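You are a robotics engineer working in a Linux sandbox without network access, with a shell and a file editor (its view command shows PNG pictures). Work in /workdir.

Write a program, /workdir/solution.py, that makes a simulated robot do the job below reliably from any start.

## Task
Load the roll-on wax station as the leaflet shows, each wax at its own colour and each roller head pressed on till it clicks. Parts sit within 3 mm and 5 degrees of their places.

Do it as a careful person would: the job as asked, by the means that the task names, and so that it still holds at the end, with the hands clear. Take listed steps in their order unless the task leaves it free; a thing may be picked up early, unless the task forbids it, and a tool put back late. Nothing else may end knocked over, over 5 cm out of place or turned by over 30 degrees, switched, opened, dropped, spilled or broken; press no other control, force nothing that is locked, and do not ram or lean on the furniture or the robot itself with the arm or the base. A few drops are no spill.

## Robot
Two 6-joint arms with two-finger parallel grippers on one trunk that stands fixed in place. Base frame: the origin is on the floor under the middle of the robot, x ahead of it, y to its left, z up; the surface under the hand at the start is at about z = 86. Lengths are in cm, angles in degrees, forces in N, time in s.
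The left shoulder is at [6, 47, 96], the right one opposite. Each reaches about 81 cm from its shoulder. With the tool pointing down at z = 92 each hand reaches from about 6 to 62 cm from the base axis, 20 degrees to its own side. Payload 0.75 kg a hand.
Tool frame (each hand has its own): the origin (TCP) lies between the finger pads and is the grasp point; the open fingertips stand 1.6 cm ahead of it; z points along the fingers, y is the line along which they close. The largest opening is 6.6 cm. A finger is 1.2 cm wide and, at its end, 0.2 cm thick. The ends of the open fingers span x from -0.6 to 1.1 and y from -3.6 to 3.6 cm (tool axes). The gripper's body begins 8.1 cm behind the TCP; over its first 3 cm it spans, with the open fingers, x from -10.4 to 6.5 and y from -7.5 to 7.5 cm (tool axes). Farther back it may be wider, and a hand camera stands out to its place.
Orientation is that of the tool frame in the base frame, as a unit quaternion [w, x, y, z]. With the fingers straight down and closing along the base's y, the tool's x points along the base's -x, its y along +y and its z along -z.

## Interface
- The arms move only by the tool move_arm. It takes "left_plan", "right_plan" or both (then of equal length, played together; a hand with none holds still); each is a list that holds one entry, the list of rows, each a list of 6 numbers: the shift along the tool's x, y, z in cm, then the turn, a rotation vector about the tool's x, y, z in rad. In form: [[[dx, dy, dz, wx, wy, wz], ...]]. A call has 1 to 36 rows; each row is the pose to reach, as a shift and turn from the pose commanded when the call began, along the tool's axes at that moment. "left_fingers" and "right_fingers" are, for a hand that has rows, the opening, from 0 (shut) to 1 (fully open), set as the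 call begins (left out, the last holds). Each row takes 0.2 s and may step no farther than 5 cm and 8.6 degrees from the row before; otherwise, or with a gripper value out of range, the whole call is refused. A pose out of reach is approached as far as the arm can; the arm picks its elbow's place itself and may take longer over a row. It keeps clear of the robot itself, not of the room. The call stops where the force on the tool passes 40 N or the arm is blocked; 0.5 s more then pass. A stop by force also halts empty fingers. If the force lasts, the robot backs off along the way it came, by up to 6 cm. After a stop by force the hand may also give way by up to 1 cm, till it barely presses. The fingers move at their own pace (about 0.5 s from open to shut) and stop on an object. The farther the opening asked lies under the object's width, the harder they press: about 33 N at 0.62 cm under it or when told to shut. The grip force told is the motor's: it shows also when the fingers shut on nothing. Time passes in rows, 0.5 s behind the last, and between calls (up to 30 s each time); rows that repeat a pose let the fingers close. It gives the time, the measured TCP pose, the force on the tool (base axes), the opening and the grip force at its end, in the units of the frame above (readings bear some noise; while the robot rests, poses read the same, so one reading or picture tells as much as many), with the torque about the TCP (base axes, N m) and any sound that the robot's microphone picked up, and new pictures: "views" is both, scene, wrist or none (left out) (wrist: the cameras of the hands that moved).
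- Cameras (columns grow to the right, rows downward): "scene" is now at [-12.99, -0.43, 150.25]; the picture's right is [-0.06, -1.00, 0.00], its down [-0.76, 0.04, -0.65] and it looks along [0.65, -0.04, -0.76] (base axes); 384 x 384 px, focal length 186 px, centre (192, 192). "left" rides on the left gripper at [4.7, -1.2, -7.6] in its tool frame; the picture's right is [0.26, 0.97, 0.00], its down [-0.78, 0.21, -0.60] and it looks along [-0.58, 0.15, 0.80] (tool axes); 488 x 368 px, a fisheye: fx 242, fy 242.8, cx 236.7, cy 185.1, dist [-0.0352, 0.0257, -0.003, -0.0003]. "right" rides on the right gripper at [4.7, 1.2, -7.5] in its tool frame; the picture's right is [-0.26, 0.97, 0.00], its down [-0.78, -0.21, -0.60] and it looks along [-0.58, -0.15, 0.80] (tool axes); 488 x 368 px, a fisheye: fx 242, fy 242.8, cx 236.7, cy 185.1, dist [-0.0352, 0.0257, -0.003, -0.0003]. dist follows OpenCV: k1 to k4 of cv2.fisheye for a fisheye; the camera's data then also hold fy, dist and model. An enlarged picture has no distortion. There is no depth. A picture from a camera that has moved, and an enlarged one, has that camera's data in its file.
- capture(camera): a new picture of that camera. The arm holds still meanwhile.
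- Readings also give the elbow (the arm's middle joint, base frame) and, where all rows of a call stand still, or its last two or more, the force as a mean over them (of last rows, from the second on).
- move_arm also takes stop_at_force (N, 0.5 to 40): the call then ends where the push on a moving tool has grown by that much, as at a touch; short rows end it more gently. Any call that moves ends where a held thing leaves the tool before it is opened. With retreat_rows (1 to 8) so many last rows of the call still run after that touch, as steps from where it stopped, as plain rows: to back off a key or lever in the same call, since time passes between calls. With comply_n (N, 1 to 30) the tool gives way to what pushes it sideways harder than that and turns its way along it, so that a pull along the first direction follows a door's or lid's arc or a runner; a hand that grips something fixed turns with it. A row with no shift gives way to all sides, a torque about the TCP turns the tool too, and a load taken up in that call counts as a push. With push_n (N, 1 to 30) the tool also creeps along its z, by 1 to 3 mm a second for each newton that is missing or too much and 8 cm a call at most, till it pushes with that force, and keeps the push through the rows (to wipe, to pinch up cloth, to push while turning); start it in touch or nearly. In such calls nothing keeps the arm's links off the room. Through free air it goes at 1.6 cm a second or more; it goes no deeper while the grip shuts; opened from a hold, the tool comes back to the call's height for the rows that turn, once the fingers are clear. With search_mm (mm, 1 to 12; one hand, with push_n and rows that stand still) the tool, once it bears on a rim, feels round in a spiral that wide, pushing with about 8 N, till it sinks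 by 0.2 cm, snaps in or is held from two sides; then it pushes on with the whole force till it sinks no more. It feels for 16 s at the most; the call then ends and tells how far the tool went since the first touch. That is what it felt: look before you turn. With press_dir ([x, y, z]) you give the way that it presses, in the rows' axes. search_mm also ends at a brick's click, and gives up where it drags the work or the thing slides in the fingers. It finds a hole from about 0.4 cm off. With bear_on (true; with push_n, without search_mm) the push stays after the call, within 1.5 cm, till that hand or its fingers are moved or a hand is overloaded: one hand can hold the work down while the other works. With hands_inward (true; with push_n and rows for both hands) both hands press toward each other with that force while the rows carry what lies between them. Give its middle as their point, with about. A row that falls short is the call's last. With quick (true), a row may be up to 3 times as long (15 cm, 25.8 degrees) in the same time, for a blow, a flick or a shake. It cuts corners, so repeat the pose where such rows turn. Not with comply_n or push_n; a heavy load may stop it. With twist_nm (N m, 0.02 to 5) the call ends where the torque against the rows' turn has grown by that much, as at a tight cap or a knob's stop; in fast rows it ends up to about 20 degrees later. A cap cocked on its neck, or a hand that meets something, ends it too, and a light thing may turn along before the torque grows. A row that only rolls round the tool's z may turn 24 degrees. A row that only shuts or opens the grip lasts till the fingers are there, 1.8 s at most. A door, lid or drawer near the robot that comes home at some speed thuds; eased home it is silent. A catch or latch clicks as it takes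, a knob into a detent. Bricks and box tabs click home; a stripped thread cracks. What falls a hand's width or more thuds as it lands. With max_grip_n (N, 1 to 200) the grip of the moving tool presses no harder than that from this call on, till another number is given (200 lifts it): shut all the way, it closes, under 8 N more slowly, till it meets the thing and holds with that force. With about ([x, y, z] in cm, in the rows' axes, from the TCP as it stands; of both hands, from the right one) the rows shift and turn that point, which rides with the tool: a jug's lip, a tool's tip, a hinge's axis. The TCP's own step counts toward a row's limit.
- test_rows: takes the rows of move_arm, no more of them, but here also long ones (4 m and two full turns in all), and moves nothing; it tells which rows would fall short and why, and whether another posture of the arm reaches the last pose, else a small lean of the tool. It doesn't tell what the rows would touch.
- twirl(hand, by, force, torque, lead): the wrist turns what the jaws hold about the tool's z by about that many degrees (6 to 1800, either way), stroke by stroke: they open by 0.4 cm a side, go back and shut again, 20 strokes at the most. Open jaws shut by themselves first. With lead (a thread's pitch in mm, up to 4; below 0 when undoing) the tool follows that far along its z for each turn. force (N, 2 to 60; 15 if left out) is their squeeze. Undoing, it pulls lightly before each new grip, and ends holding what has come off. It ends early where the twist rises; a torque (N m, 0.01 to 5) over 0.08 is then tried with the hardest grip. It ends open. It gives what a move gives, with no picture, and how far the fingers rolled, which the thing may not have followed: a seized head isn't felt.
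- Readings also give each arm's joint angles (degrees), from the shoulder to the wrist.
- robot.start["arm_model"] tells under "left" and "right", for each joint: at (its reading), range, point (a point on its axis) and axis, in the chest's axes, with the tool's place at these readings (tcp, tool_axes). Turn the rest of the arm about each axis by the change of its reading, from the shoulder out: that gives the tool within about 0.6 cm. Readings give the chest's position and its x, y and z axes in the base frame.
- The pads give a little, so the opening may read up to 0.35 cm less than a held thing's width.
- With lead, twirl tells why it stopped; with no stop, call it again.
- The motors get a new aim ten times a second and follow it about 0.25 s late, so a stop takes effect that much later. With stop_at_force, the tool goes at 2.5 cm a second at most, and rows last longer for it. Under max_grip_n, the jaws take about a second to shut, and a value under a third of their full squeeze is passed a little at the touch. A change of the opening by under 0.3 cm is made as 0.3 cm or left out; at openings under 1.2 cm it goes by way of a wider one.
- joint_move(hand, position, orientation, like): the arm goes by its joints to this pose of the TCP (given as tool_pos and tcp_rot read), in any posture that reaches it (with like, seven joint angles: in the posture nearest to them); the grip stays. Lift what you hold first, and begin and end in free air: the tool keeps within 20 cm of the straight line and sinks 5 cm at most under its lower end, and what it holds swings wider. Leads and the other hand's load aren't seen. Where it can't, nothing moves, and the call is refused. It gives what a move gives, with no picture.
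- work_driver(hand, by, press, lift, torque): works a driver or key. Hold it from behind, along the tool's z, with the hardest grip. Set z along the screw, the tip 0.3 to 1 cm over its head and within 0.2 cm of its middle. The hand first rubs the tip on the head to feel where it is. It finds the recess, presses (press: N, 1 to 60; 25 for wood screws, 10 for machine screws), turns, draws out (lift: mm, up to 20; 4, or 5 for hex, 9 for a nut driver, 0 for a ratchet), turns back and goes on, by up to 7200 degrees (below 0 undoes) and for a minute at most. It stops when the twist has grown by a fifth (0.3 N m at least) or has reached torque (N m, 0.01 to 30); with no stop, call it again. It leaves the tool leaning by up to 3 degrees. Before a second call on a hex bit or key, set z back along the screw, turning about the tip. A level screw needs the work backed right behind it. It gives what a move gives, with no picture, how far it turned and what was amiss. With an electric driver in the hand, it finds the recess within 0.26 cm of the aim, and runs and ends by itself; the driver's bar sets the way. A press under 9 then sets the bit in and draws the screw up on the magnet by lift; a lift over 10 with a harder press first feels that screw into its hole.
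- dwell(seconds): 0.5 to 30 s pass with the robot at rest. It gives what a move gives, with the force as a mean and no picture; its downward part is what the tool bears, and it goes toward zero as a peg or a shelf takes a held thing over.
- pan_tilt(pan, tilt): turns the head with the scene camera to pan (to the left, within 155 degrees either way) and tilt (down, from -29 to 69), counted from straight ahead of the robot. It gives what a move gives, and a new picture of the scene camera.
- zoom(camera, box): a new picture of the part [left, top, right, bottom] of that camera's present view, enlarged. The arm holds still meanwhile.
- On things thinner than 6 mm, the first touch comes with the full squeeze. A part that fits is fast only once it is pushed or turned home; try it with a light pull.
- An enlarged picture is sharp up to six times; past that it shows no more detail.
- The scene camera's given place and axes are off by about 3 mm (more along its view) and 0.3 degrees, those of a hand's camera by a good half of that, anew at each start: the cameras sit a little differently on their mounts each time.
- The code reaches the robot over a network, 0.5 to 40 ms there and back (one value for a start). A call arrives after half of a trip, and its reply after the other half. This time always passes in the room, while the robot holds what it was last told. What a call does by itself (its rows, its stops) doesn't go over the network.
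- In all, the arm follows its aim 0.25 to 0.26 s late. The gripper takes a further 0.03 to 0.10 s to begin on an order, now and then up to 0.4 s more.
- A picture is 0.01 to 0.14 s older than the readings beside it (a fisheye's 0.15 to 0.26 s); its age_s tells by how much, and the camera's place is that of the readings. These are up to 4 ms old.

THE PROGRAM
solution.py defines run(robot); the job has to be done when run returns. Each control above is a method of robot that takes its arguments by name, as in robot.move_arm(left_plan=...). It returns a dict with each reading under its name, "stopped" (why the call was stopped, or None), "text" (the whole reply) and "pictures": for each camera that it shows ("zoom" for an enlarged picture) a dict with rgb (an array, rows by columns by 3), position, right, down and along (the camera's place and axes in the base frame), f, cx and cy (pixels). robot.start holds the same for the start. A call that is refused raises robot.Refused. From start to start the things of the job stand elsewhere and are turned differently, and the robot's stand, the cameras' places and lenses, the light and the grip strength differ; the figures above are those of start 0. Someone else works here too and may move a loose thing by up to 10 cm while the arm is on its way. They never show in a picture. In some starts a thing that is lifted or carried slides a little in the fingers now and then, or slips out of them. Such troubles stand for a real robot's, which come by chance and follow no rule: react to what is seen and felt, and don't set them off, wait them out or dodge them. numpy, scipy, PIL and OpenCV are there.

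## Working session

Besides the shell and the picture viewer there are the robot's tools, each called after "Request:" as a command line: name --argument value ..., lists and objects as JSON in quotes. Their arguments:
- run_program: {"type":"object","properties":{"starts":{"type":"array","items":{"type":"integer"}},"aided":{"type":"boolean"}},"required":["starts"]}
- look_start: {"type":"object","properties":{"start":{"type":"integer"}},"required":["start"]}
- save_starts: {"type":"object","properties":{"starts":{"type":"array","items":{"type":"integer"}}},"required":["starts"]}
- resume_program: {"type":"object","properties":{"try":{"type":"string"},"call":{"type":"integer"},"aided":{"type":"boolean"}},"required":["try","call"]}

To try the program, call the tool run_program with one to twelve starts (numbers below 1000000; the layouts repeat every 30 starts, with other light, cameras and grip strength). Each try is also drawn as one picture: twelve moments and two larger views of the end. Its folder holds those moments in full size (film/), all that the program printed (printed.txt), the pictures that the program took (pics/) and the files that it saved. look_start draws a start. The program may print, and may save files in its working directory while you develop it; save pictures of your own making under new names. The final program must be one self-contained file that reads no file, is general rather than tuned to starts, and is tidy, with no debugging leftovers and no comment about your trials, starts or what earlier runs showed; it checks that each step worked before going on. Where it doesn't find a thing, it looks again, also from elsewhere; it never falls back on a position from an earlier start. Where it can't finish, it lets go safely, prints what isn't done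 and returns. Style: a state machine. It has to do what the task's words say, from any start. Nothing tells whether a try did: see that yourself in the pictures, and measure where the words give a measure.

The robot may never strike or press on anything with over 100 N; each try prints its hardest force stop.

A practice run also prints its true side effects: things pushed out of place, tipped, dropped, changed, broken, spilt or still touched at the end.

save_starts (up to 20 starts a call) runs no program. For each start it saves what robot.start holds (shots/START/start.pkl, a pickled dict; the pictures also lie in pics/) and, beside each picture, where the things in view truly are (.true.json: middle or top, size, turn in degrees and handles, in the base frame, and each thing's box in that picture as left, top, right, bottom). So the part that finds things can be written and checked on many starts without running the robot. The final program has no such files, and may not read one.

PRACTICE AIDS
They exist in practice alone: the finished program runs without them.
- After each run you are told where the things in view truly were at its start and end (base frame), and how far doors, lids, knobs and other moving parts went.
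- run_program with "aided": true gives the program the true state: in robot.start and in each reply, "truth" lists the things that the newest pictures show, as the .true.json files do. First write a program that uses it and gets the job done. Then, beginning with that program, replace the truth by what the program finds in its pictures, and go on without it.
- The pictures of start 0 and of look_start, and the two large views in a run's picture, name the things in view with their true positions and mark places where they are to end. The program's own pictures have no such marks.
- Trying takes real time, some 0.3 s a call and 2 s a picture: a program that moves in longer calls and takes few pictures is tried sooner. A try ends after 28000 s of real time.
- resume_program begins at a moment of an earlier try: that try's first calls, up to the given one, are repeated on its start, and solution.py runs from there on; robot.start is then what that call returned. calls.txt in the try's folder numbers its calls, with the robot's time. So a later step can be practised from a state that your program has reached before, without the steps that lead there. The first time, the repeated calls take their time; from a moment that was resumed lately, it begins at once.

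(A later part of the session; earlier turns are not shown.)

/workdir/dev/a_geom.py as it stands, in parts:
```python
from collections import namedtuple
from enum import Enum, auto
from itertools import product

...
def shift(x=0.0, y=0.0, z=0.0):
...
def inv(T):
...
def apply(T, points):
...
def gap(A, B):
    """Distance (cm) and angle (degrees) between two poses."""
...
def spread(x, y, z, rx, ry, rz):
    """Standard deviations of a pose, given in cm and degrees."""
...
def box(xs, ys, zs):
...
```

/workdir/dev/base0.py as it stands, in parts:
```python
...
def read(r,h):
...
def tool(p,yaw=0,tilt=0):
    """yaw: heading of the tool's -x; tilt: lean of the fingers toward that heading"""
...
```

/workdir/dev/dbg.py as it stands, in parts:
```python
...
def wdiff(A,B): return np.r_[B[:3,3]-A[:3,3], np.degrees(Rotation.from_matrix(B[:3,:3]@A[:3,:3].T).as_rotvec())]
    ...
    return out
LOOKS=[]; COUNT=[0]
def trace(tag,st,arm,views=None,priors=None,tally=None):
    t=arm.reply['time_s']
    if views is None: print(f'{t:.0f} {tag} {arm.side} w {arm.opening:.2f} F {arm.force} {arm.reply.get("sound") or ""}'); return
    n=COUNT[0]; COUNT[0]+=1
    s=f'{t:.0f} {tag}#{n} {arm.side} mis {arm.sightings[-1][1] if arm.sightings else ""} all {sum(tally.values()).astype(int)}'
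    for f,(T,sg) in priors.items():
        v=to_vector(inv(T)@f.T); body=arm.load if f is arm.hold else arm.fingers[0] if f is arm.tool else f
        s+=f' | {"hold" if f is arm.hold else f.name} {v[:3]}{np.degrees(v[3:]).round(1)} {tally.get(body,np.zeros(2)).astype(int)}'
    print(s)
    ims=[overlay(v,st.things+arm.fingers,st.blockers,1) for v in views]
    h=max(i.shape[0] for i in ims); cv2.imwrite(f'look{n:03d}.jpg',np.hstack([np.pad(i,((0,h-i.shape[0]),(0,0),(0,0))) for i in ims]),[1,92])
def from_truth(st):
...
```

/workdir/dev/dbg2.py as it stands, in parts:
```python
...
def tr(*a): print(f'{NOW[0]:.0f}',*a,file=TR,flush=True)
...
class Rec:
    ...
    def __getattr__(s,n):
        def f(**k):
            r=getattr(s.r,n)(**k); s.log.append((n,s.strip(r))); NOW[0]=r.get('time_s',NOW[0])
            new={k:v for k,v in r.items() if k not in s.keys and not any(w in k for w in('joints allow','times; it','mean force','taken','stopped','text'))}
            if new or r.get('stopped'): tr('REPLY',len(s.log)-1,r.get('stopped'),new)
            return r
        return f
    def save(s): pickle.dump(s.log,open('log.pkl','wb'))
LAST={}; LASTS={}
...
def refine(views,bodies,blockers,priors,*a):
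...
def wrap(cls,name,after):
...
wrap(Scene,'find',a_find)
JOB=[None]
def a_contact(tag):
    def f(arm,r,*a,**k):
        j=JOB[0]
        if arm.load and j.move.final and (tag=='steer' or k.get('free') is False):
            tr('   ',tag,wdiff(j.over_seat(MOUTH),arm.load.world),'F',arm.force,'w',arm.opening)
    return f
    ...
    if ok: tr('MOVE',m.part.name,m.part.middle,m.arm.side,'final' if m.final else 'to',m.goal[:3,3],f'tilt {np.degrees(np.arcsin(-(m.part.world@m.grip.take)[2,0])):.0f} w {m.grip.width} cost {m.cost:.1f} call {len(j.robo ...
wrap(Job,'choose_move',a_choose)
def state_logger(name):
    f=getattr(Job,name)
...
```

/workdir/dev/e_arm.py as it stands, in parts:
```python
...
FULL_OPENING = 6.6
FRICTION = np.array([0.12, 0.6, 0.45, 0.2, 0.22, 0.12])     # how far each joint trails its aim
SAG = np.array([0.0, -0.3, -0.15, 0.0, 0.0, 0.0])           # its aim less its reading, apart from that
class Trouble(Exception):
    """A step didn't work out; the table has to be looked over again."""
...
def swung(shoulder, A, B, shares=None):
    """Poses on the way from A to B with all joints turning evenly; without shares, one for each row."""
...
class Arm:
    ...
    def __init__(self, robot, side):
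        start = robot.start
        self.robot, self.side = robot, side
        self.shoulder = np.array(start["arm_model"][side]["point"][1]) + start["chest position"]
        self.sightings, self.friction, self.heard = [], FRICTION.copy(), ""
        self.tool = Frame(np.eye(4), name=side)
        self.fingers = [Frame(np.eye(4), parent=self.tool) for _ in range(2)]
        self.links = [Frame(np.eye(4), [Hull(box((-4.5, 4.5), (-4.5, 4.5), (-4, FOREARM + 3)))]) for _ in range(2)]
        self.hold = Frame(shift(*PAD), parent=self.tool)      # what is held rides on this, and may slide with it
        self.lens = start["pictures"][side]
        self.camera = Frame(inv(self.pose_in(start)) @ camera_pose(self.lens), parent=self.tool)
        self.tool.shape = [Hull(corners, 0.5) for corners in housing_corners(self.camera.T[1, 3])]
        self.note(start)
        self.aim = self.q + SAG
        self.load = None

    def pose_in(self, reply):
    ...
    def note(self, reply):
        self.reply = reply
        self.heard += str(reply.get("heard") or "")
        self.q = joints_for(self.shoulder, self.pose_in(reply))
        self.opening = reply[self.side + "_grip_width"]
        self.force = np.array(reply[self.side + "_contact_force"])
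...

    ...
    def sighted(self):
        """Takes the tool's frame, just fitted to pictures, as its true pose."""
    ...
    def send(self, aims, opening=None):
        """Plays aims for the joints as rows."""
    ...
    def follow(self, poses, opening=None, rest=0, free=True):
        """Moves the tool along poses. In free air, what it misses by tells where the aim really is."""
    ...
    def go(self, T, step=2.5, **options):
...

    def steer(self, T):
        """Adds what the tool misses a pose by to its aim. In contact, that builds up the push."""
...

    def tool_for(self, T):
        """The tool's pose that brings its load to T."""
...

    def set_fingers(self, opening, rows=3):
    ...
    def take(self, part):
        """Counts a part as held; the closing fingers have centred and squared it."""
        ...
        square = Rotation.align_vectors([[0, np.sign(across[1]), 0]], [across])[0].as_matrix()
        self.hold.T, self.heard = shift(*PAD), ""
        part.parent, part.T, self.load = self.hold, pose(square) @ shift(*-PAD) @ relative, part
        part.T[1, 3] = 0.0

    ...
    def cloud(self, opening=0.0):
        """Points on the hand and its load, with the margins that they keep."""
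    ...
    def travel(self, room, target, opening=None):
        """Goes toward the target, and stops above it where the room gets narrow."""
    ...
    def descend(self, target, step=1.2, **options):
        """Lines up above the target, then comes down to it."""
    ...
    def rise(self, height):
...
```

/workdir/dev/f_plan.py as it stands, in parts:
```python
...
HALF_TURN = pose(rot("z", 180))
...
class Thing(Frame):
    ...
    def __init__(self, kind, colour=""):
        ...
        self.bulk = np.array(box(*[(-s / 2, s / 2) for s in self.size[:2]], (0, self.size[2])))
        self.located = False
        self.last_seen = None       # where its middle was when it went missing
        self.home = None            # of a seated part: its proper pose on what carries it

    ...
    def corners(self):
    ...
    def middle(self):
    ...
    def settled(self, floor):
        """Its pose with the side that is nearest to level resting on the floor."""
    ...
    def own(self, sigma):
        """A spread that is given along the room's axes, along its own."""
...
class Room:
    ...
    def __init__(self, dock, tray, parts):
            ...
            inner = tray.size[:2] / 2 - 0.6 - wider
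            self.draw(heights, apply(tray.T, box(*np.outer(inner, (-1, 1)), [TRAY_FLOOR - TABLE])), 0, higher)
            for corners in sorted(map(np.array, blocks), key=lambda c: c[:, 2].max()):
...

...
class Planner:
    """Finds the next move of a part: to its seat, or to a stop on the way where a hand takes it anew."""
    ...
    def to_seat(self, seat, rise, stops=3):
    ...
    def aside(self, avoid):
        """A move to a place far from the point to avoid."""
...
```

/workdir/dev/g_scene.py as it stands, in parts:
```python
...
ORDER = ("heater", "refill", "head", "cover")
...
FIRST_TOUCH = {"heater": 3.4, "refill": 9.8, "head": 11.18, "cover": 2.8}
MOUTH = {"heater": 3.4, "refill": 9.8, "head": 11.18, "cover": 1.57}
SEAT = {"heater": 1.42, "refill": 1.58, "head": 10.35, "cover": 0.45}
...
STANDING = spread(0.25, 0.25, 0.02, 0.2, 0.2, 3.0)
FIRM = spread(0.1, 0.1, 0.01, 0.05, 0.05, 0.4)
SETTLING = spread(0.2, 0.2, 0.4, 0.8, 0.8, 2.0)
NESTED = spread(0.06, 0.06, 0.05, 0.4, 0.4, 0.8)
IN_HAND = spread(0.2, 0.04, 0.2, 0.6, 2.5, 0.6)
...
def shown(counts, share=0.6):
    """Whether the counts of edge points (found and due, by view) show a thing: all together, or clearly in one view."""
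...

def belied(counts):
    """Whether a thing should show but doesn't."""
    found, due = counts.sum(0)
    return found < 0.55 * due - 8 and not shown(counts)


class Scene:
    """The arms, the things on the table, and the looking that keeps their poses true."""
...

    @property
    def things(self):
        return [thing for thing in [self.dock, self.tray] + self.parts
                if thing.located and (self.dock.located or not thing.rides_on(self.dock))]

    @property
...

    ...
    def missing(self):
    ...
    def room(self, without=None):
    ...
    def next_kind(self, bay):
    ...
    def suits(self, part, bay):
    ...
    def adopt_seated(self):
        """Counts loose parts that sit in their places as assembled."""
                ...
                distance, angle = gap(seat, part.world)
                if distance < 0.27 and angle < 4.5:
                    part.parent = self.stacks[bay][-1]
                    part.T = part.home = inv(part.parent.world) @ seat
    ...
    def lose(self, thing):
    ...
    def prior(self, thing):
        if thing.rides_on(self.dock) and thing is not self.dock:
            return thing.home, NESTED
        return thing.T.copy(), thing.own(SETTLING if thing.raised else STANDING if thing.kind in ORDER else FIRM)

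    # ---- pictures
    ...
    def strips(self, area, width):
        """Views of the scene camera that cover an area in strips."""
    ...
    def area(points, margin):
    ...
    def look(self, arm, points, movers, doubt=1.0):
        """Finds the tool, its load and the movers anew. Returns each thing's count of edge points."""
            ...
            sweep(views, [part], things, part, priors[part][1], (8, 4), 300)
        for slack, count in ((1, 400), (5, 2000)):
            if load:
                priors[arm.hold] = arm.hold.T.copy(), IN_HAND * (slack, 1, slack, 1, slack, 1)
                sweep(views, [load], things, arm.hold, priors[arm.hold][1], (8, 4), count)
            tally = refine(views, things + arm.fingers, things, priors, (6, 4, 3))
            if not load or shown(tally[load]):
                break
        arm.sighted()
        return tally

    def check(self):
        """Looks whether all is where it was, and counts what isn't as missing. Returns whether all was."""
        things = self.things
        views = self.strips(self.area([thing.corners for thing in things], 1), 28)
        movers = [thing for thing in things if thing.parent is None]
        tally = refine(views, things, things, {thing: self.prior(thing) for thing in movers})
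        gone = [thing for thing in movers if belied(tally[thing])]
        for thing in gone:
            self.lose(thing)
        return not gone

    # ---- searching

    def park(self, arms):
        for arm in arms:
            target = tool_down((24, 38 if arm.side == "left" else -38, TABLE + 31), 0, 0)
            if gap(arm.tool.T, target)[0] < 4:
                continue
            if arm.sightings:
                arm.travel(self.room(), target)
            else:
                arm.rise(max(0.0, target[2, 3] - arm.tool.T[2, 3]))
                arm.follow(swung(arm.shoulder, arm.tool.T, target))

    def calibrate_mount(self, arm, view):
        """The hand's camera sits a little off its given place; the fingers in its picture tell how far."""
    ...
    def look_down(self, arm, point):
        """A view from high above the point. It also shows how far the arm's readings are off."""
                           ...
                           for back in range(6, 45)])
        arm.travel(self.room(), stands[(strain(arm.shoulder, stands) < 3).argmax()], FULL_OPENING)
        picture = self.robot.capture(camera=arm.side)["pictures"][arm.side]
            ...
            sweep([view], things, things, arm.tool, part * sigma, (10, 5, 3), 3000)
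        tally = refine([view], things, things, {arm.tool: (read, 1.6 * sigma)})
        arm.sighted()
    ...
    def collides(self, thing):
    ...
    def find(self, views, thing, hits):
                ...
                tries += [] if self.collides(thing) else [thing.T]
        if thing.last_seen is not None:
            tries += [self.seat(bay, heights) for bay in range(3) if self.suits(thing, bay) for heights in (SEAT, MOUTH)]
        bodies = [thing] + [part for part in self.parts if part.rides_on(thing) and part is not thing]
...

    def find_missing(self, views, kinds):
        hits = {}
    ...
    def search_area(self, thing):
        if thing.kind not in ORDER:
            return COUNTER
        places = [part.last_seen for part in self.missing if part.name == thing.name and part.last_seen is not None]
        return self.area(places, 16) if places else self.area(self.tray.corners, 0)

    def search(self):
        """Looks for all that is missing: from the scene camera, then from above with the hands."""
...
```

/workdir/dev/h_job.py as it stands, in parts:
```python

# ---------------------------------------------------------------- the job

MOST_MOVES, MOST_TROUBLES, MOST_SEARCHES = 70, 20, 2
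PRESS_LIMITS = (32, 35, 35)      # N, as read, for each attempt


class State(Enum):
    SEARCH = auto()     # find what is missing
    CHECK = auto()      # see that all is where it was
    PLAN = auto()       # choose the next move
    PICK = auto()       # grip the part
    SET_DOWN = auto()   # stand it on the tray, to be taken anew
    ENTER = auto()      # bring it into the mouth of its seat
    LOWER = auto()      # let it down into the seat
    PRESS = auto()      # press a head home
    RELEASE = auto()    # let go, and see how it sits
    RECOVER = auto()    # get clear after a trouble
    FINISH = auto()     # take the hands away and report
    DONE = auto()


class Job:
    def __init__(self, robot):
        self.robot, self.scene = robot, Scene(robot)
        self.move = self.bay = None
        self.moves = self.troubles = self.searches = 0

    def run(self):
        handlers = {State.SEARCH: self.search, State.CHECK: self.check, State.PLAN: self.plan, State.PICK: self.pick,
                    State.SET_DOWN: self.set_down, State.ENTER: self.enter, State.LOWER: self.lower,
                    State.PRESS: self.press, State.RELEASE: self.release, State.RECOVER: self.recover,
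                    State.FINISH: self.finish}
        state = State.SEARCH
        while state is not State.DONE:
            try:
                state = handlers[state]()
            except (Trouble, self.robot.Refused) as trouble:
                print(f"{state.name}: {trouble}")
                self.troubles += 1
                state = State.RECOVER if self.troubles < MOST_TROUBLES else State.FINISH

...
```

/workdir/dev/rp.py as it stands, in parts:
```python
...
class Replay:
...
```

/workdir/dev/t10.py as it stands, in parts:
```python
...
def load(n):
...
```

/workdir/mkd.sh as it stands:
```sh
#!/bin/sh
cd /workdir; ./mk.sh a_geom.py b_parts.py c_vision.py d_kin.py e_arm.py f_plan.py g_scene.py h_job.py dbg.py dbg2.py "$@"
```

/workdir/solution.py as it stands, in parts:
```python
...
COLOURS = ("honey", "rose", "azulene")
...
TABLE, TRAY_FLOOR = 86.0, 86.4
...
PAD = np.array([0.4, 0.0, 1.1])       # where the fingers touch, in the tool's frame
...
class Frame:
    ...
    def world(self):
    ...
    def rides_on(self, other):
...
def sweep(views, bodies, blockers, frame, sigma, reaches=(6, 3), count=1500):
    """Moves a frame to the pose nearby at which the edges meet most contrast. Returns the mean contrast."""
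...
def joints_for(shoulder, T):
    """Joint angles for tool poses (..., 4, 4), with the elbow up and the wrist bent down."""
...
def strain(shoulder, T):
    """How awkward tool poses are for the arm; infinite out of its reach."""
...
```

```bash
cd /workdir/dev; cp *.py old/ 2>/dev/null; python3 - <<'E'
def sub(f,*pairs):
    s=open(f).read()
    for a,b in pairs:
        assert s.count(a)==1,(f,a,s.count(a)); s=s.replace(a,b)
    open(f,'w').write(s)
def between(f,a,b,new):
    s=open(f).read(); i=s.index(a); j=s.index(b,i) if b else len(s); open(f,'w').write(s[:i]+new+s[j:])
sub('a_geom.py',("from collections import namedtuple\n","from collections import namedtuple\nfrom contextlib import suppress\n"))
between('e_arm.py','    def steer(self, T):','    def tool_for','''    def steer(self, T, step=0.2):
        """Aims a step below where the tool is, on the vertical through T. In contact, that builds up the push."""
        T = shift(z=self.tool.T[2, 3] - step - T[2, 3]) @ T
        miss = joints_for(self.shoulder, T) - joints_for(self.shoulder, self.tool.T)
        self.send([self.aim + miss * min(1.0, 1.5 / np.abs(miss).max())])

    def touch_down(self, T, depth):
        """Goes down to T and on, by up to depth, till the load bears on something. Returns whether it does."""
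        self.go(shift(z=0.3) @ T, 0.8, free=False)
        unloaded = min(self.force[2], 6.0)
        for _ in range(int(depth / 0.2) + 6):
            if self.force[2] > unloaded + 4.5:
                return True
            if self.tool.T[2, 3] > T[2, 3] - depth:
                self.steer(T)
        return False

''')
sub('e_arm.py',('''    @property
    def clicked(self):
        return "snap" in self.heard or "click" in self.heard

''','''    @property
    def lowest(self):
        return apply(self.tool.T, self.cloud()[0])[:, 2].min()

'''),("        self.hold.T, self.heard = shift(*PAD), \"\"\n","        self.hold.T = shift(*PAD)\n"),
('''        self.heard += str(reply.get("heard") or "")
''','''        if self.load and any(sound in str(reply.get("heard")) for sound in ("snap", "click")):
            self.load.clicked = self.load.kind == "head"
'''),('self.sightings, self.friction, self.heard = [], FRICTION.copy(), ""','self.sightings, self.friction, self.load = [], FRICTION.copy(), None'),
("        self.aim = self.q + SAG\n        self.load = None\n","        self.aim = self.q + SAG\n"))
sub('f_plan.py',("        self.located = False\n","        self.located = self.clicked = False\n"),
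("apply(tray.T, box(*np.outer(inner, (-1, 1)), [TRAY_FLOOR - TABLE]))","apply(tray.settled(TRAY_FLOOR), box(*np.outer(inner, (-1, 1)), [0]))"))
sub('g_scene.py',('''def belied(counts):
    """Whether a thing should show but doesn't."""
    found, due = counts.sum(0)
    return found < 0.55 * due - 8 and not shown(counts)
''','''def belied(counts, share=0.55):
    """Whether a thing should show but doesn't."""
    found, due = counts.sum(0)
    return found < share * due - 8 and not shown(counts)


def merit(counts, share=0.5):
    """How much speaks for a fit. A view that shows nothing may be blinded, and weighs little."""
    found, due = counts.T
    return np.maximum(found - share * due, -0.1 * due).sum()
'''),
('''                if distance < 0.27 and angle < 4.5:
''','''                if part.clicked or part.kind != "head" and distance < 0.45 and angle < 6:
'''),
('''        if thing.rides_on(self.dock) and thing is not self.dock:
            return thing.home, NESTED
        return thing.T.copy(), thing.own(SETTLING if thing.raised else STANDING if thing.kind in ORDER else FIRM)
''','''        if thing.kind not in ORDER:
            return thing.settled(TABLE), FIRM
        if thing.rides_on(self.dock):
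            return thing.home, NESTED
        return thing.T.copy(), thing.own(SETTLING if thing.raised else STANDING)
'''),("FIRM = spread(0.1, 0.1, 0.01, 0.05, 0.05, 0.4)","FIRM = spread(0.1, 0.1, 0.03, 0.1, 0.1, 0.4)"))
between('g_scene.py','        for slack, count in ((1, 400), (5, 2000)):','    # ---- searching','''        if load:
            self.seek_load(views, arm, priors)
        tally = refine(views, things + arm.fingers, things, priors, (6, 4, 3))
        arm.sighted()
        return tally

    def seek_load(self, views, arm, priors):
        """Fits what the arm holds: about where it was gripped, or farther off if it has clearly slid there."""
        things, gripped, fits = self.things, arm.hold.T, []
        for slack, count, handicap in ((1, 400, 0), (5, 2000, 12)):
            arm.hold.T, sigma = gripped, IN_HAND * (slack, 1, slack, 1, slack, 1)
            sweep(views, [arm.load], things, arm.hold, sigma, (8, 4), count)
            counts = refine(views, [arm.load], things, {arm.hold: (gripped, sigma)}, (6, 4, 3))[arm.load]
            fits.append((merit(counts) - handicap, arm.hold.T, sigma))
        _, arm.hold.T, sigma = max(fits, key=lambda fit: fit[0])
        priors[arm.hold] = gripped, sigma

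    def check(self):
        """Looks whether all is where it was, and counts what isn't as missing. Returns whether all was."""
        things = self.things
        views = self.strips(self.area([thing.corners for thing in things], 1), 28)
        poses = {thing: thing.T for thing in things if thing.parent is None}
        tally = refine(views, things, things, {thing: self.prior(thing) for thing in poses})
        for thing, thing.T in poses.items():
            pass
        gone = [thing for thing in poses if belied(tally[thing], 0.45 if thing is self.tray else 0.55)]
        if self.dock.located and self.dock not in gone:
            gone += [top for *below, top in self.stacks if below and not top.clicked and belied(tally[top], 0.3)]
        for thing in gone:
            self.lose(thing)
        return not gone

''')
sub('g_scene.py',('''        for thing, thing.T in poses.items():
            pass
''','''        for thing, T in poses.items():
            thing.T = T                 # one camera tells distances poorly
'''))
between('g_scene.py','            if arm.sightings:\n                arm.travel(self.room(), target)','    def calibrate_mount','''            if self.missing:            # it may stand anywhere
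                arm.rise(max(0.0, TABLE + (20 if arm.sightings else 29) - arm.lowest))
            if arm.sightings:
                arm.travel(self.room(), target)
            else:
                arm.follow(swung(arm.shoulder, arm.tool.T, target))

''')
sub('g_scene.py',("stands[(strain(arm.shoulder, stands) < 3).argmax()], FULL_OPENING)","stands[(strain(arm.shoulder, stands) < 3).argmax()], None if arm.load else FULL_OPENING)"),
("        tally = refine([view], things, things, {arm.tool: (read, 1.6 * sigma)})","        refine([view], things, things, {arm.tool: (read, 1.6 * sigma)})"))
between('g_scene.py','        if thing.last_seen is not None:\n            tries +=','    def find_missing','''        seats = [self.seat(bay, heights) for bay in range(3) for heights in (SEAT, MOUTH)
                 if thing.last_seen is not None and self.suits(thing, bay)]
        bodies = [thing] + [part for part in self.parts if part.rides_on(thing) and part is not thing]
        blockers, best = self.things + bodies, (0, None)
        lying = spread(0.4, 0.4, 0.03 if self.levelled else 0.4, 0.2, 0.2, 40 / thing.size.max())
        for k, start in enumerate(tries + seats):
            thing.T = start
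            sigma = NESTED if k >= len(tries) else thing.own(SETTLING if thing.raised else lying)
            share = 0.45 if k >= len(tries) or thing is self.tray else 0.6       # these are partly hidden
            sweep(views, bodies, blockers, thing, sigma, (4, 2), 400)
            counts = refine(views, bodies, blockers, {thing: (start, 2 * sigma)}, (5, 4, 3))[thing]
            if merit(counts, share - 0.1) > best[0] and shown(counts, share) and not self.collides(thing):
                best = merit(counts, share - 0.1), thing.T
        if best[0] > 0:
            thing.T, thing.located = best[1], True

''')
open('h_job.py','w').write('''

# ---------------------------------------------------------------- the job

MOST_MOVES, MOST_TROUBLES, MOST_SEARCHES = 70, 25, 2
PRESS_LIMITS = (32, 35, 35)     # N, as read, for each attempt


class State(Enum):
    SEARCH = auto()     # find what is missing
    CHECK = auto()      # see that all is where it was
    PLAN = auto()       # choose the next move
    PICK = auto()       # grip the part
    SET_DOWN = auto()   # stand it on a free spot, to be taken anew
    ENTER = auto()      # bring it into the mouth of its seat
    LOWER = auto()      # let it down into the seat
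    PRESS = auto()      # press a head home
    RELEASE = auto()    # let go, and see how it sits
    RECOVER = auto()    # get clear after a trouble
    FINISH = auto()     # take the hands away and report
    DONE = auto()


class Job:
    def __init__(self, robot):
        self.robot, self.scene = robot, Scene(robot)
        self.move = self.bay = None
        self.moves = self.troubles = self.searches = 0
        self.moved_aside = []

    def run(self):
        handlers = {State.SEARCH: self.search, State.CHECK: self.check, State.PLAN: self.plan, State.PICK: self.pick,
                    State.SET_DOWN: self.set_down, State.ENTER: self.enter, State.LOWER: self.lower,
                    State.PRESS: self.press, State.RELEASE: self.release, State.RECOVER: self.recover,
                    State.FINISH: self.finish}
        state = State.SEARCH
        while state is not State.DONE:
            try:
                state = handlers[state]()
            except (Trouble, self.robot.Refused) as trouble:
                print(f"{state.name}: {trouble}")
                self.troubles += 1
                state = State.RECOVER if self.troubles < MOST_TROUBLES + 3 else State.FINISH

    # ---- deciding

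    def search(self):
        self.searches += 1
        self.scene.search()
        return State.PLAN

    def check(self):
        return State.PLAN if self.scene.check() else State.SEARCH

    def plan(self):
        scene = self.scene
        if scene.dock.located and scene.tray.located:
            scene.adopt_seated()
            if self.move and self.move.arm.load:
                self.move = Planner(scene, self.move.part).aside(scene.dock.middle)
                return State.SET_DOWN if self.move else State.FINISH
            if not any(map(scene.next_kind, range(3))) or self.moves >= MOST_MOVES or self.troubles >= MOST_TROUBLES:
                return State.FINISH
            due = ORDER[min(map(len, scene.stacks)) - 1]
            complete = not any(part.kind == due or part.last_seen is not None for part in scene.missing)
            if (complete or self.searches >= MOST_SEARCHES) and self.choose_move(due):
                self.moves += 1
                return State.PICK
        return State.SEARCH if self.searches < MOST_SEARCHES else State.FINISH

    def choose_move(self, kind):
        """Fills the bays from the far side of the left arm, which keeps its hand clear of the finished ones."""
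        scene = self.scene
        bays = sorted((bay for bay in range(3) if scene.next_kind(bay) == kind), key=lambda bay: scene.seat(bay)[1, 3])
        wanted = []
        for self.bay in bays:
            seat = scene.seat(self.bay)
            squatters = [part for part in scene.loose if part.raised and np.linalg.norm((part.middle - seat[:3, 3])[:2]) < 4]
            for part in squatters or sorted(scene.loose, key=lambda part: -part.middle[1]):
                if scene.suits(part, self.bay):
                    wanted.append(part)
                    self.move = Planner(scene, part).to_seat(seat, MOUTH[kind] - SEAT[kind] + 2)
                else:
                    self.move = Planner(scene, part).aside(seat[:3, 3]) if squatters else None
                if self.move:
                    return True
        return any(self.make_room(part) for part in wanted)

    def make_room(self, part):
        """Chooses a move that takes a neighbour away from a part that no grip can get at."""
        distances = {other: np.linalg.norm(other.middle - part.middle) for other in self.scene.loose if other is not part}
        for neighbour in sorted(distances, key=distances.get):
            if distances[neighbour] < 15 and self.moved_aside.count(neighbour) < 2:
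                self.move = Planner(self.scene, neighbour).aside(part.middle)
                if self.move:
                    self.moved_aside.append(neighbour)
                    return True
        return False

    # ---- taking and setting down

    def approach(self, target, opening=None):
        """Brings the hand over the target, and sees that nothing has been moved meanwhile."""
        self.move.arm.travel(self.scene.room(), target, opening)
        if not self.scene.check():
            raise Trouble("something has been moved")

    def pick(self):
        scene, (_, arm, part, grip, _, final) = self.scene, self.move
        scene.park([other for other in scene.arms if other is not arm])
        if not arm.sightings:
            scene.look_down(arm, part.middle)
        above = shift(z=part.corners[:, 2].max() + 1.6 - apply(part.world @ grip.take, PAD)[2])
        self.approach(above @ part.world @ grip.take, grip.opening)
        for doubt in (1.0, 0.6, 0.4):
            if not shown(scene.look(arm, part.corners, [part], doubt)[part], 0.5):
                scene.lose(part)
                raise Trouble(f"the {part.name} isn't where it was")
            off = (arm.tool.T - above @ part.world @ grip.take)[:3, 3]
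            if np.linalg.norm(off[:2]) < 0.8 and off[2] < 3.0:
                break
            arm.descend(above @ part.world @ grip.take, rest=1)
        target = part.world @ grip.take
        arm.descend(target)
        for _ in range(3):
            if gap(arm.tool.T, target)[0] > 0.2:
                arm.go(target, 1.0)
        arm.set_fingers(0.0, 5)
        if abs(arm.opening - grip.width + 0.1) > 0.45:
            scene.lose(part)
            raise Trouble(f"missed the {part.name}")
        arm.take(part)
        if not final:
            return State.SET_DOWN
        return self.onward() if self.entered() else State.ENTER

    def set_down(self):
        scene, (_, arm, part, grip, goal, _) = self.scene, self.move
        held = goal @ grip.put @ inv(grip.take)
        held[2, 3] += apply(goal, part.bulk)[:, 2].min() - apply(held, part.bulk)[:, 2].min()
        self.approach(arm.tool_for(shift(z=1.5) @ held))
        for doubt in (1.0, 0.4):
            scene.look(arm, np.r_[part.corners, apply(held, part.bulk)], [], doubt)
            far = part.world[2, 3] - held[2, 3] > 5
            arm.descend(arm.tool_for(shift(z=1.2) @ held), rest=1)
            if not far:
                break
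        arm.touch_down(arm.tool_for(held), 1.5)
        self.let_go(shift(*(part.world - held)[:2, 3]) @ goal)
        return State.CHECK

    def let_go(self, landed):
        """Eases off, opens the fingers, lifts the hand, and sees where the part has come to rest."""
        scene, arm, part = self.scene, self.move.arm, self.move.part
        arm.go(shift(z=0.03) @ arm.tool.T, free=False)
        arm.set_fingers(self.move.grip.opening, 4)
        part.parent, part.T, arm.load = None, landed, None
        arm.rise(max(1.0, part.corners[:, 2].max() + 2.2 - apply(arm.tool.T, PAD)[2]))
        if belied(scene.look(arm, part.corners, [part], 0.6)[part], 0.5) and not part.clicked:
            scene.lose(part)
        scene.adopt_seated()
        self.searches = 0

    # ---- assembling

    def over_seat(self, heights, above=0.0):
        """The pose of the part on the axis of its seat."""
        T = shift(z=above) @ self.scene.seat(self.bay, heights)
        return T if T[:3, 0] @ self.move.goal[:3, 0] > 0 else T @ HALF_TURN

    def off_seat(self, heights):
        return (self.move.part.world - self.over_seat(heights))[:3, 3]

    def entered(self):
        off = self.off_seat(MOUTH)
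        return off[2] < -0.2 and np.linalg.norm(off[:2]) < 0.5 and self.move.part.upright

    def onward(self):
        return State.PRESS if self.move.part.kind == "head" else State.LOWER

    def look_at_seat(self, doubt):
        _, arm, part, *_ = self.move
        stack, near = self.scene.stacks[self.bay], box((-3, 3), (-2, 2), (-1, 3))
        points = np.r_[apply(self.over_seat(MOUTH, -3), near)[1::2], apply(part.world, near)]
        tally = self.scene.look(arm, points, [stack[0], stack[:3][-1]], doubt)
        if belied(tally[part], 0.5):
            raise Trouble(f"the {part.name} has shifted in the fingers")
        if belied(tally[stack[0]]) or belied(tally[stack[-1]], 0.3):
            raise Trouble(f"the seat of the {part.name} isn't where it was")

    def enter(self):
        arm, part = self.move.arm, self.move.part
        if np.linalg.norm(self.off_seat(MOUTH)[:2]) > 0.5:
            self.approach(arm.tool_for(self.over_seat(FIRST_TOUCH, 1.5)))
            self.look_at_seat(1.0)
        for attempt in range(8):
            arm.descend(arm.tool_for(self.over_seat(MOUTH if attempt else FIRST_TOUCH, 0.6)), 0.9, rest=1)
            self.look_at_seat(0.4)
            for _ in range(5):
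                arm.go(arm.tool_for(self.over_seat(MOUTH, 0.3)), 0.4)
                if np.abs(self.off_seat(MOUTH)[:2]).max() < 0.04:
                    break
            arm.go(arm.tool_for(self.over_seat(MOUTH, -0.45)), 0.3, free=False)
            for _ in range(3):
                if not self.entered():
                    arm.steer(arm.tool_for(self.over_seat(MOUTH)))
            if self.entered():
                return self.onward()
        raise Trouble(f"the {part.name} doesn't go in")

    def lower(self):
        arm, part = self.move.arm, self.move.part
        for above in (4.0, 1.0):
            if self.off_seat(SEAT)[2] > above + 1:
                arm.go(arm.tool_for(self.over_seat(SEAT, above)), 1.2, free=False)
        if not arm.touch_down(arm.tool_for(self.over_seat(SEAT)), 0.9):
            raise Trouble(f"the {part.name} finds no seat")
        return State.RELEASE

    def press(self):
        """Builds up the push in small steps that keep the head on the refill's axis, till it has clicked home."""
        arm, part = self.move.arm, self.move.part
        for limit in PRESS_LIMITS:
            for _ in range(22):
                height = self.off_seat(SEAT)[2]
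                if arm.force[2] > limit or height < -0.8 or part.clicked and height < 0.03 and arm.force[2] > 22:
                    break
                arm.steer(arm.tool_for(self.over_seat(SEAT)))
            if part.clicked:
                return State.RELEASE
            arm.go(arm.tool_for(self.over_seat(SEAT, self.off_seat(SEAT)[2] + 0.05)), free=False)
            self.look_at_seat(0.4)
            if not self.entered():
                raise Trouble(f"the {part.name} has slipped off its refill")
        part.clicked = abs(self.off_seat(SEAT)[2]) < 0.2
        if not part.clicked:
            raise Trouble(f"the {part.name} doesn't click home")
        return State.RELEASE

    def release(self):
        self.let_go(self.over_seat(SEAT))
        return State.CHECK

    # ---- troubles, and the end

    def recover(self):
        scene, self.searches = self.scene, 0
        if self.move is None:
            return State.SEARCH
        _, arm, part, grip, _, final = self.move
        arm.set_fingers(None, 2)
        if arm.load and part.clicked:
            return State.RELEASE
        if arm.load and arm.opening < 0.6:
            scene.lose(part)
            arm.load = None
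        if arm.load:
            arm.rise(3.0 + (max(0.0, -self.off_seat(FIRST_TOUCH)[2]) if final and self.entered() else 0.0))
        else:
            if arm.opening > 0.6:
                arm.set_fingers(max(grip.opening, arm.opening + 0.6), 4)
            arm.rise(4.0)
        scene.park(scene.arms)
        return State.CHECK

    def finish(self):
        scene = self.scene
        for arm in scene.arms:
            if arm.load:
                with suppress(Trouble, self.robot.Refused):
                    arm.touch_down(arm.tool.T, arm.lowest - TABLE)
                with suppress(Trouble, self.robot.Refused):
                    arm.set_fingers(arm.opening + 1.2, 4)
                    scene.lose(arm.load)
                arm.load = None
            with suppress(Trouble, self.robot.Refused):
                scene.park([arm])
        undone = [f"{colour} {kind}" for colour, stack in zip(COLOURS, scene.stacks) for kind in ORDER[len(stack) - 1:]]
        print("Not done: " + ", ".join(undone) if undone else "The wax station is loaded.")
        return State.DONE


def run(robot):
    Job(robot).run()
''')
# dev hooks
s=open('dbg.py').read()
s=s[:s.index('LOOKS=[]')]+'''COUNT=[0]
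def nodes(sc): return [sc.dock,sc.tray]+sc.parts+[a.hold for a in sc.arms]
def snap(sc):
    N=nodes(sc); ix=lambda f:None if f is None else N.index(f)
    return dict(things=[(t.T.copy(),ix(t.parent),t.located,t.last_seen,t.home,t.clicked) for t in N[:14]],stacks=[[ix(t) for t in s] for s in sc.stacks],cam=sc.camera.T.copy(),lev=sc.levelled,
      arms=[(list(a.sightings),a.tool.T.copy(),a.hold.T.copy(),a.camera.T.copy(),ix(a.load),{k:v for k,v in a.reply.items() if k.startswith(a.side) or k=='stopped'}) for a in sc.arms])
def unsnap(sc,d):
    N=nodes(sc); ob=lambda i:None if i is None else N[i]
    for t,v in zip(N,d['things']): t.T,t.parent,t.located,t.last_seen,t.home,t.clicked=v[0].copy(),ob(v[1]),*v[2:]
    sc.stacks=[[N[i] for i in s] for s in d['stacks']]; sc.camera.T=d['cam'].copy(); sc.levelled=d['lev']
    for a,v in zip(sc.arms,d['arms']): a.sightings=list(v[0]); a.note(v[5]); a.tool.T,a.hold.T,a.camera.T,a.load=v[1].copy(),v[2].copy(),v[3].copy(),ob(v[4]); a.aim=a.q+SAG
'''
open('dbg.py','w').write(s)
sub('dbg2.py',("'taken','stopped','text'","'taken','stop','text'"),
("    def save(s): pickle.dump(s.log,open('log.pkl','wb'))","    def save(s): pickle.dump(s.log,open('log.pkl','wb')); pickle.dump(SNAPS,open('snaps.pkl','wb'))"),
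("JOB=[None]\n",'''JOB=[None]; SNAPS=[]
def snapping(cls,name):
    f=getattr(cls,name)
    def g(self,*a):
        sc=getattr(self,'scene',self); N=nodes(sc)
        args=(sc.arms.index(a[0]),a[1],[N.index(m) for m in a[2]],*a[3:]) if name=='look' else a
        SNAPS.append((name,COUNT[0],len(sc.robot.log),args,snap(sc))); return f(self,*a)
    setattr(cls,name,g)
for n in('look','check','search'): snapping(Scene,n)
snapping(Job,'choose_move')
'''),
("""        if arm.load and j.move.final and (tag=='steer' or k.get('free') is False):
            tr('   ',tag,wdiff(j.over_seat(MOUTH),arm.load.world),'F',arm.force,'w',arm.opening)""",
"""        if arm.load and j.move and (tag=='steer' or k.get('free') is False):
            tr('   ',tag,wdiff(j.over_seat(MOUTH) if j.move.final else j.move.goal,arm.load.world),'F',arm.force,'w',arm.opening)"""),
("wrap(Job,'choose_move',a_choose)","wrap(Job,'choose_move',a_choose)\nwrap(Arm,'touch_down',lambda a,r,*k:r or tr('   NOTOUCH'))"))
s=open('rp.py').read()
s+='''def restore(run,name,n,r=None):
    r=r or Replay(run); r.k=1; sc=Scene(r); r.scene=sc
    if not hasattr(r,'snaps'): r.snaps=pickle.load(open(r.dir+'/snaps.pkl','rb'))
    _,_,r.k,args,d=[s for s in r.snaps if s[0]==name and s[1]<=n][-1]; unsnap(sc,d); r.last=[l[1] for l in r.log[:r.k] if 'left_tool_pos' in l[1]][-1]
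    if name=='look': N=nodes(sc); args=(sc.arms[args[0]],args[1],[N[i] for i in args[2]],*args[3:])
    return sc,args
'''
open('rp.py','w').write(s)
E
cd ..; ./mkd.sh; python3 -m pyflakes solution.py 2>&1 | head; cd dev; OMP_NUM_THREADS=1 timeout 200 python3 p1.py 8
```

```text
python3.13: No module named pyflakes
8 [3, 3, 3] 34 10s heL20:2 heL30:2 heL40:6 reL40:2 reL20:0 reL20:1 hdL30w:13>(27,2) hdL20:2 hdL20:3 hdL20:3 hdL20:3 hdL20:3 hdL20:3 hdL20:3 hdL20:3 hdL20:3 hdL20:3 hdL20:3 hdL20:3 hdL20:3 hdL20:3 hdL20:3 hdL20:3 hdL20:3 hdL20:3 hdL20:3 hdL20:3 hdL20:3 hdL20:3 hdL20:3 hdL20:3 hdL20:3 hdL20:3 hdL20:3
```

```bash
cd /workdir; ls; ls dev; wc -l dev/*.py; cat mk.sh mkd.sh
```

```text
__pycache__
dev
layouts.py
mk.sh
mkd.sh
pics
runs
shots
solution.py
start0
stats.py
tools.py
tv.sh
v
P.pkl
a_geom.py
b_parts.py
base0.py
c_vision.py
d_kin.py
dbg.py
dbg2.py
e_arm.py
exp_common.py
f_plan.py
g_scene.py
grip0.py
h_job.py
old
p1.py
p2.py
rp.py
t1.py
t10.py
t11.py
t12.py
t13.py
t14.py
t2.py
t3.pkl
t3.py
t4.pkl
t4.py
t5.py
t6.py
t7.py
t8.py
t9.py
x1.py
x2.py
x3.py
x4.py
   185 dev/a_geom.py
    74 dev/b_parts.py
    31 dev/base0.py
   251 dev/c_vision.py
    63 dev/d_kin.py
    34 dev/dbg.py
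    78 dev/dbg2.py
   187 dev/e_arm.py
    21 dev/exp_common.py
   258 dev/f_plan.py
   318 dev/g_scene.py
     6 dev/grip0.py
   284 dev/h_job.py
    17 dev/p1.py
     9 dev/p2.py
    40 dev/rp.py
    18 dev/t1.py
    16 dev/t10.py
    12 dev/t11.py
    13 dev/t12.py
    10 dev/t13.py
    19 dev/t14.py
    10 dev/t2.py
    31 dev/t3.py
    79 dev/t4.py
    16 dev/t5.py
     8 dev/t6.py
    17 dev/t7.py
    27 dev/t8.py
     9 dev/t9.py
    34 dev/x1.py
    12 dev/x2.py
    50 dev/x3.py
    12 dev/x4.py
  2249 total
#!/bin/sh
# usage: mk.sh files...   (concatenates dev pieces into solution.py)
cd /workdir/dev; cat "$@" | grep -v '^from tools import' > ../solution.py; python3 -m py_compile ../solution.py
#!/bin/sh
cd /workdir; ./mk.sh a_geom.py b_parts.py c_vision.py d_kin.py e_arm.py f_plan.py g_scene.py h_job.py dbg.py dbg2.py "$@"
```

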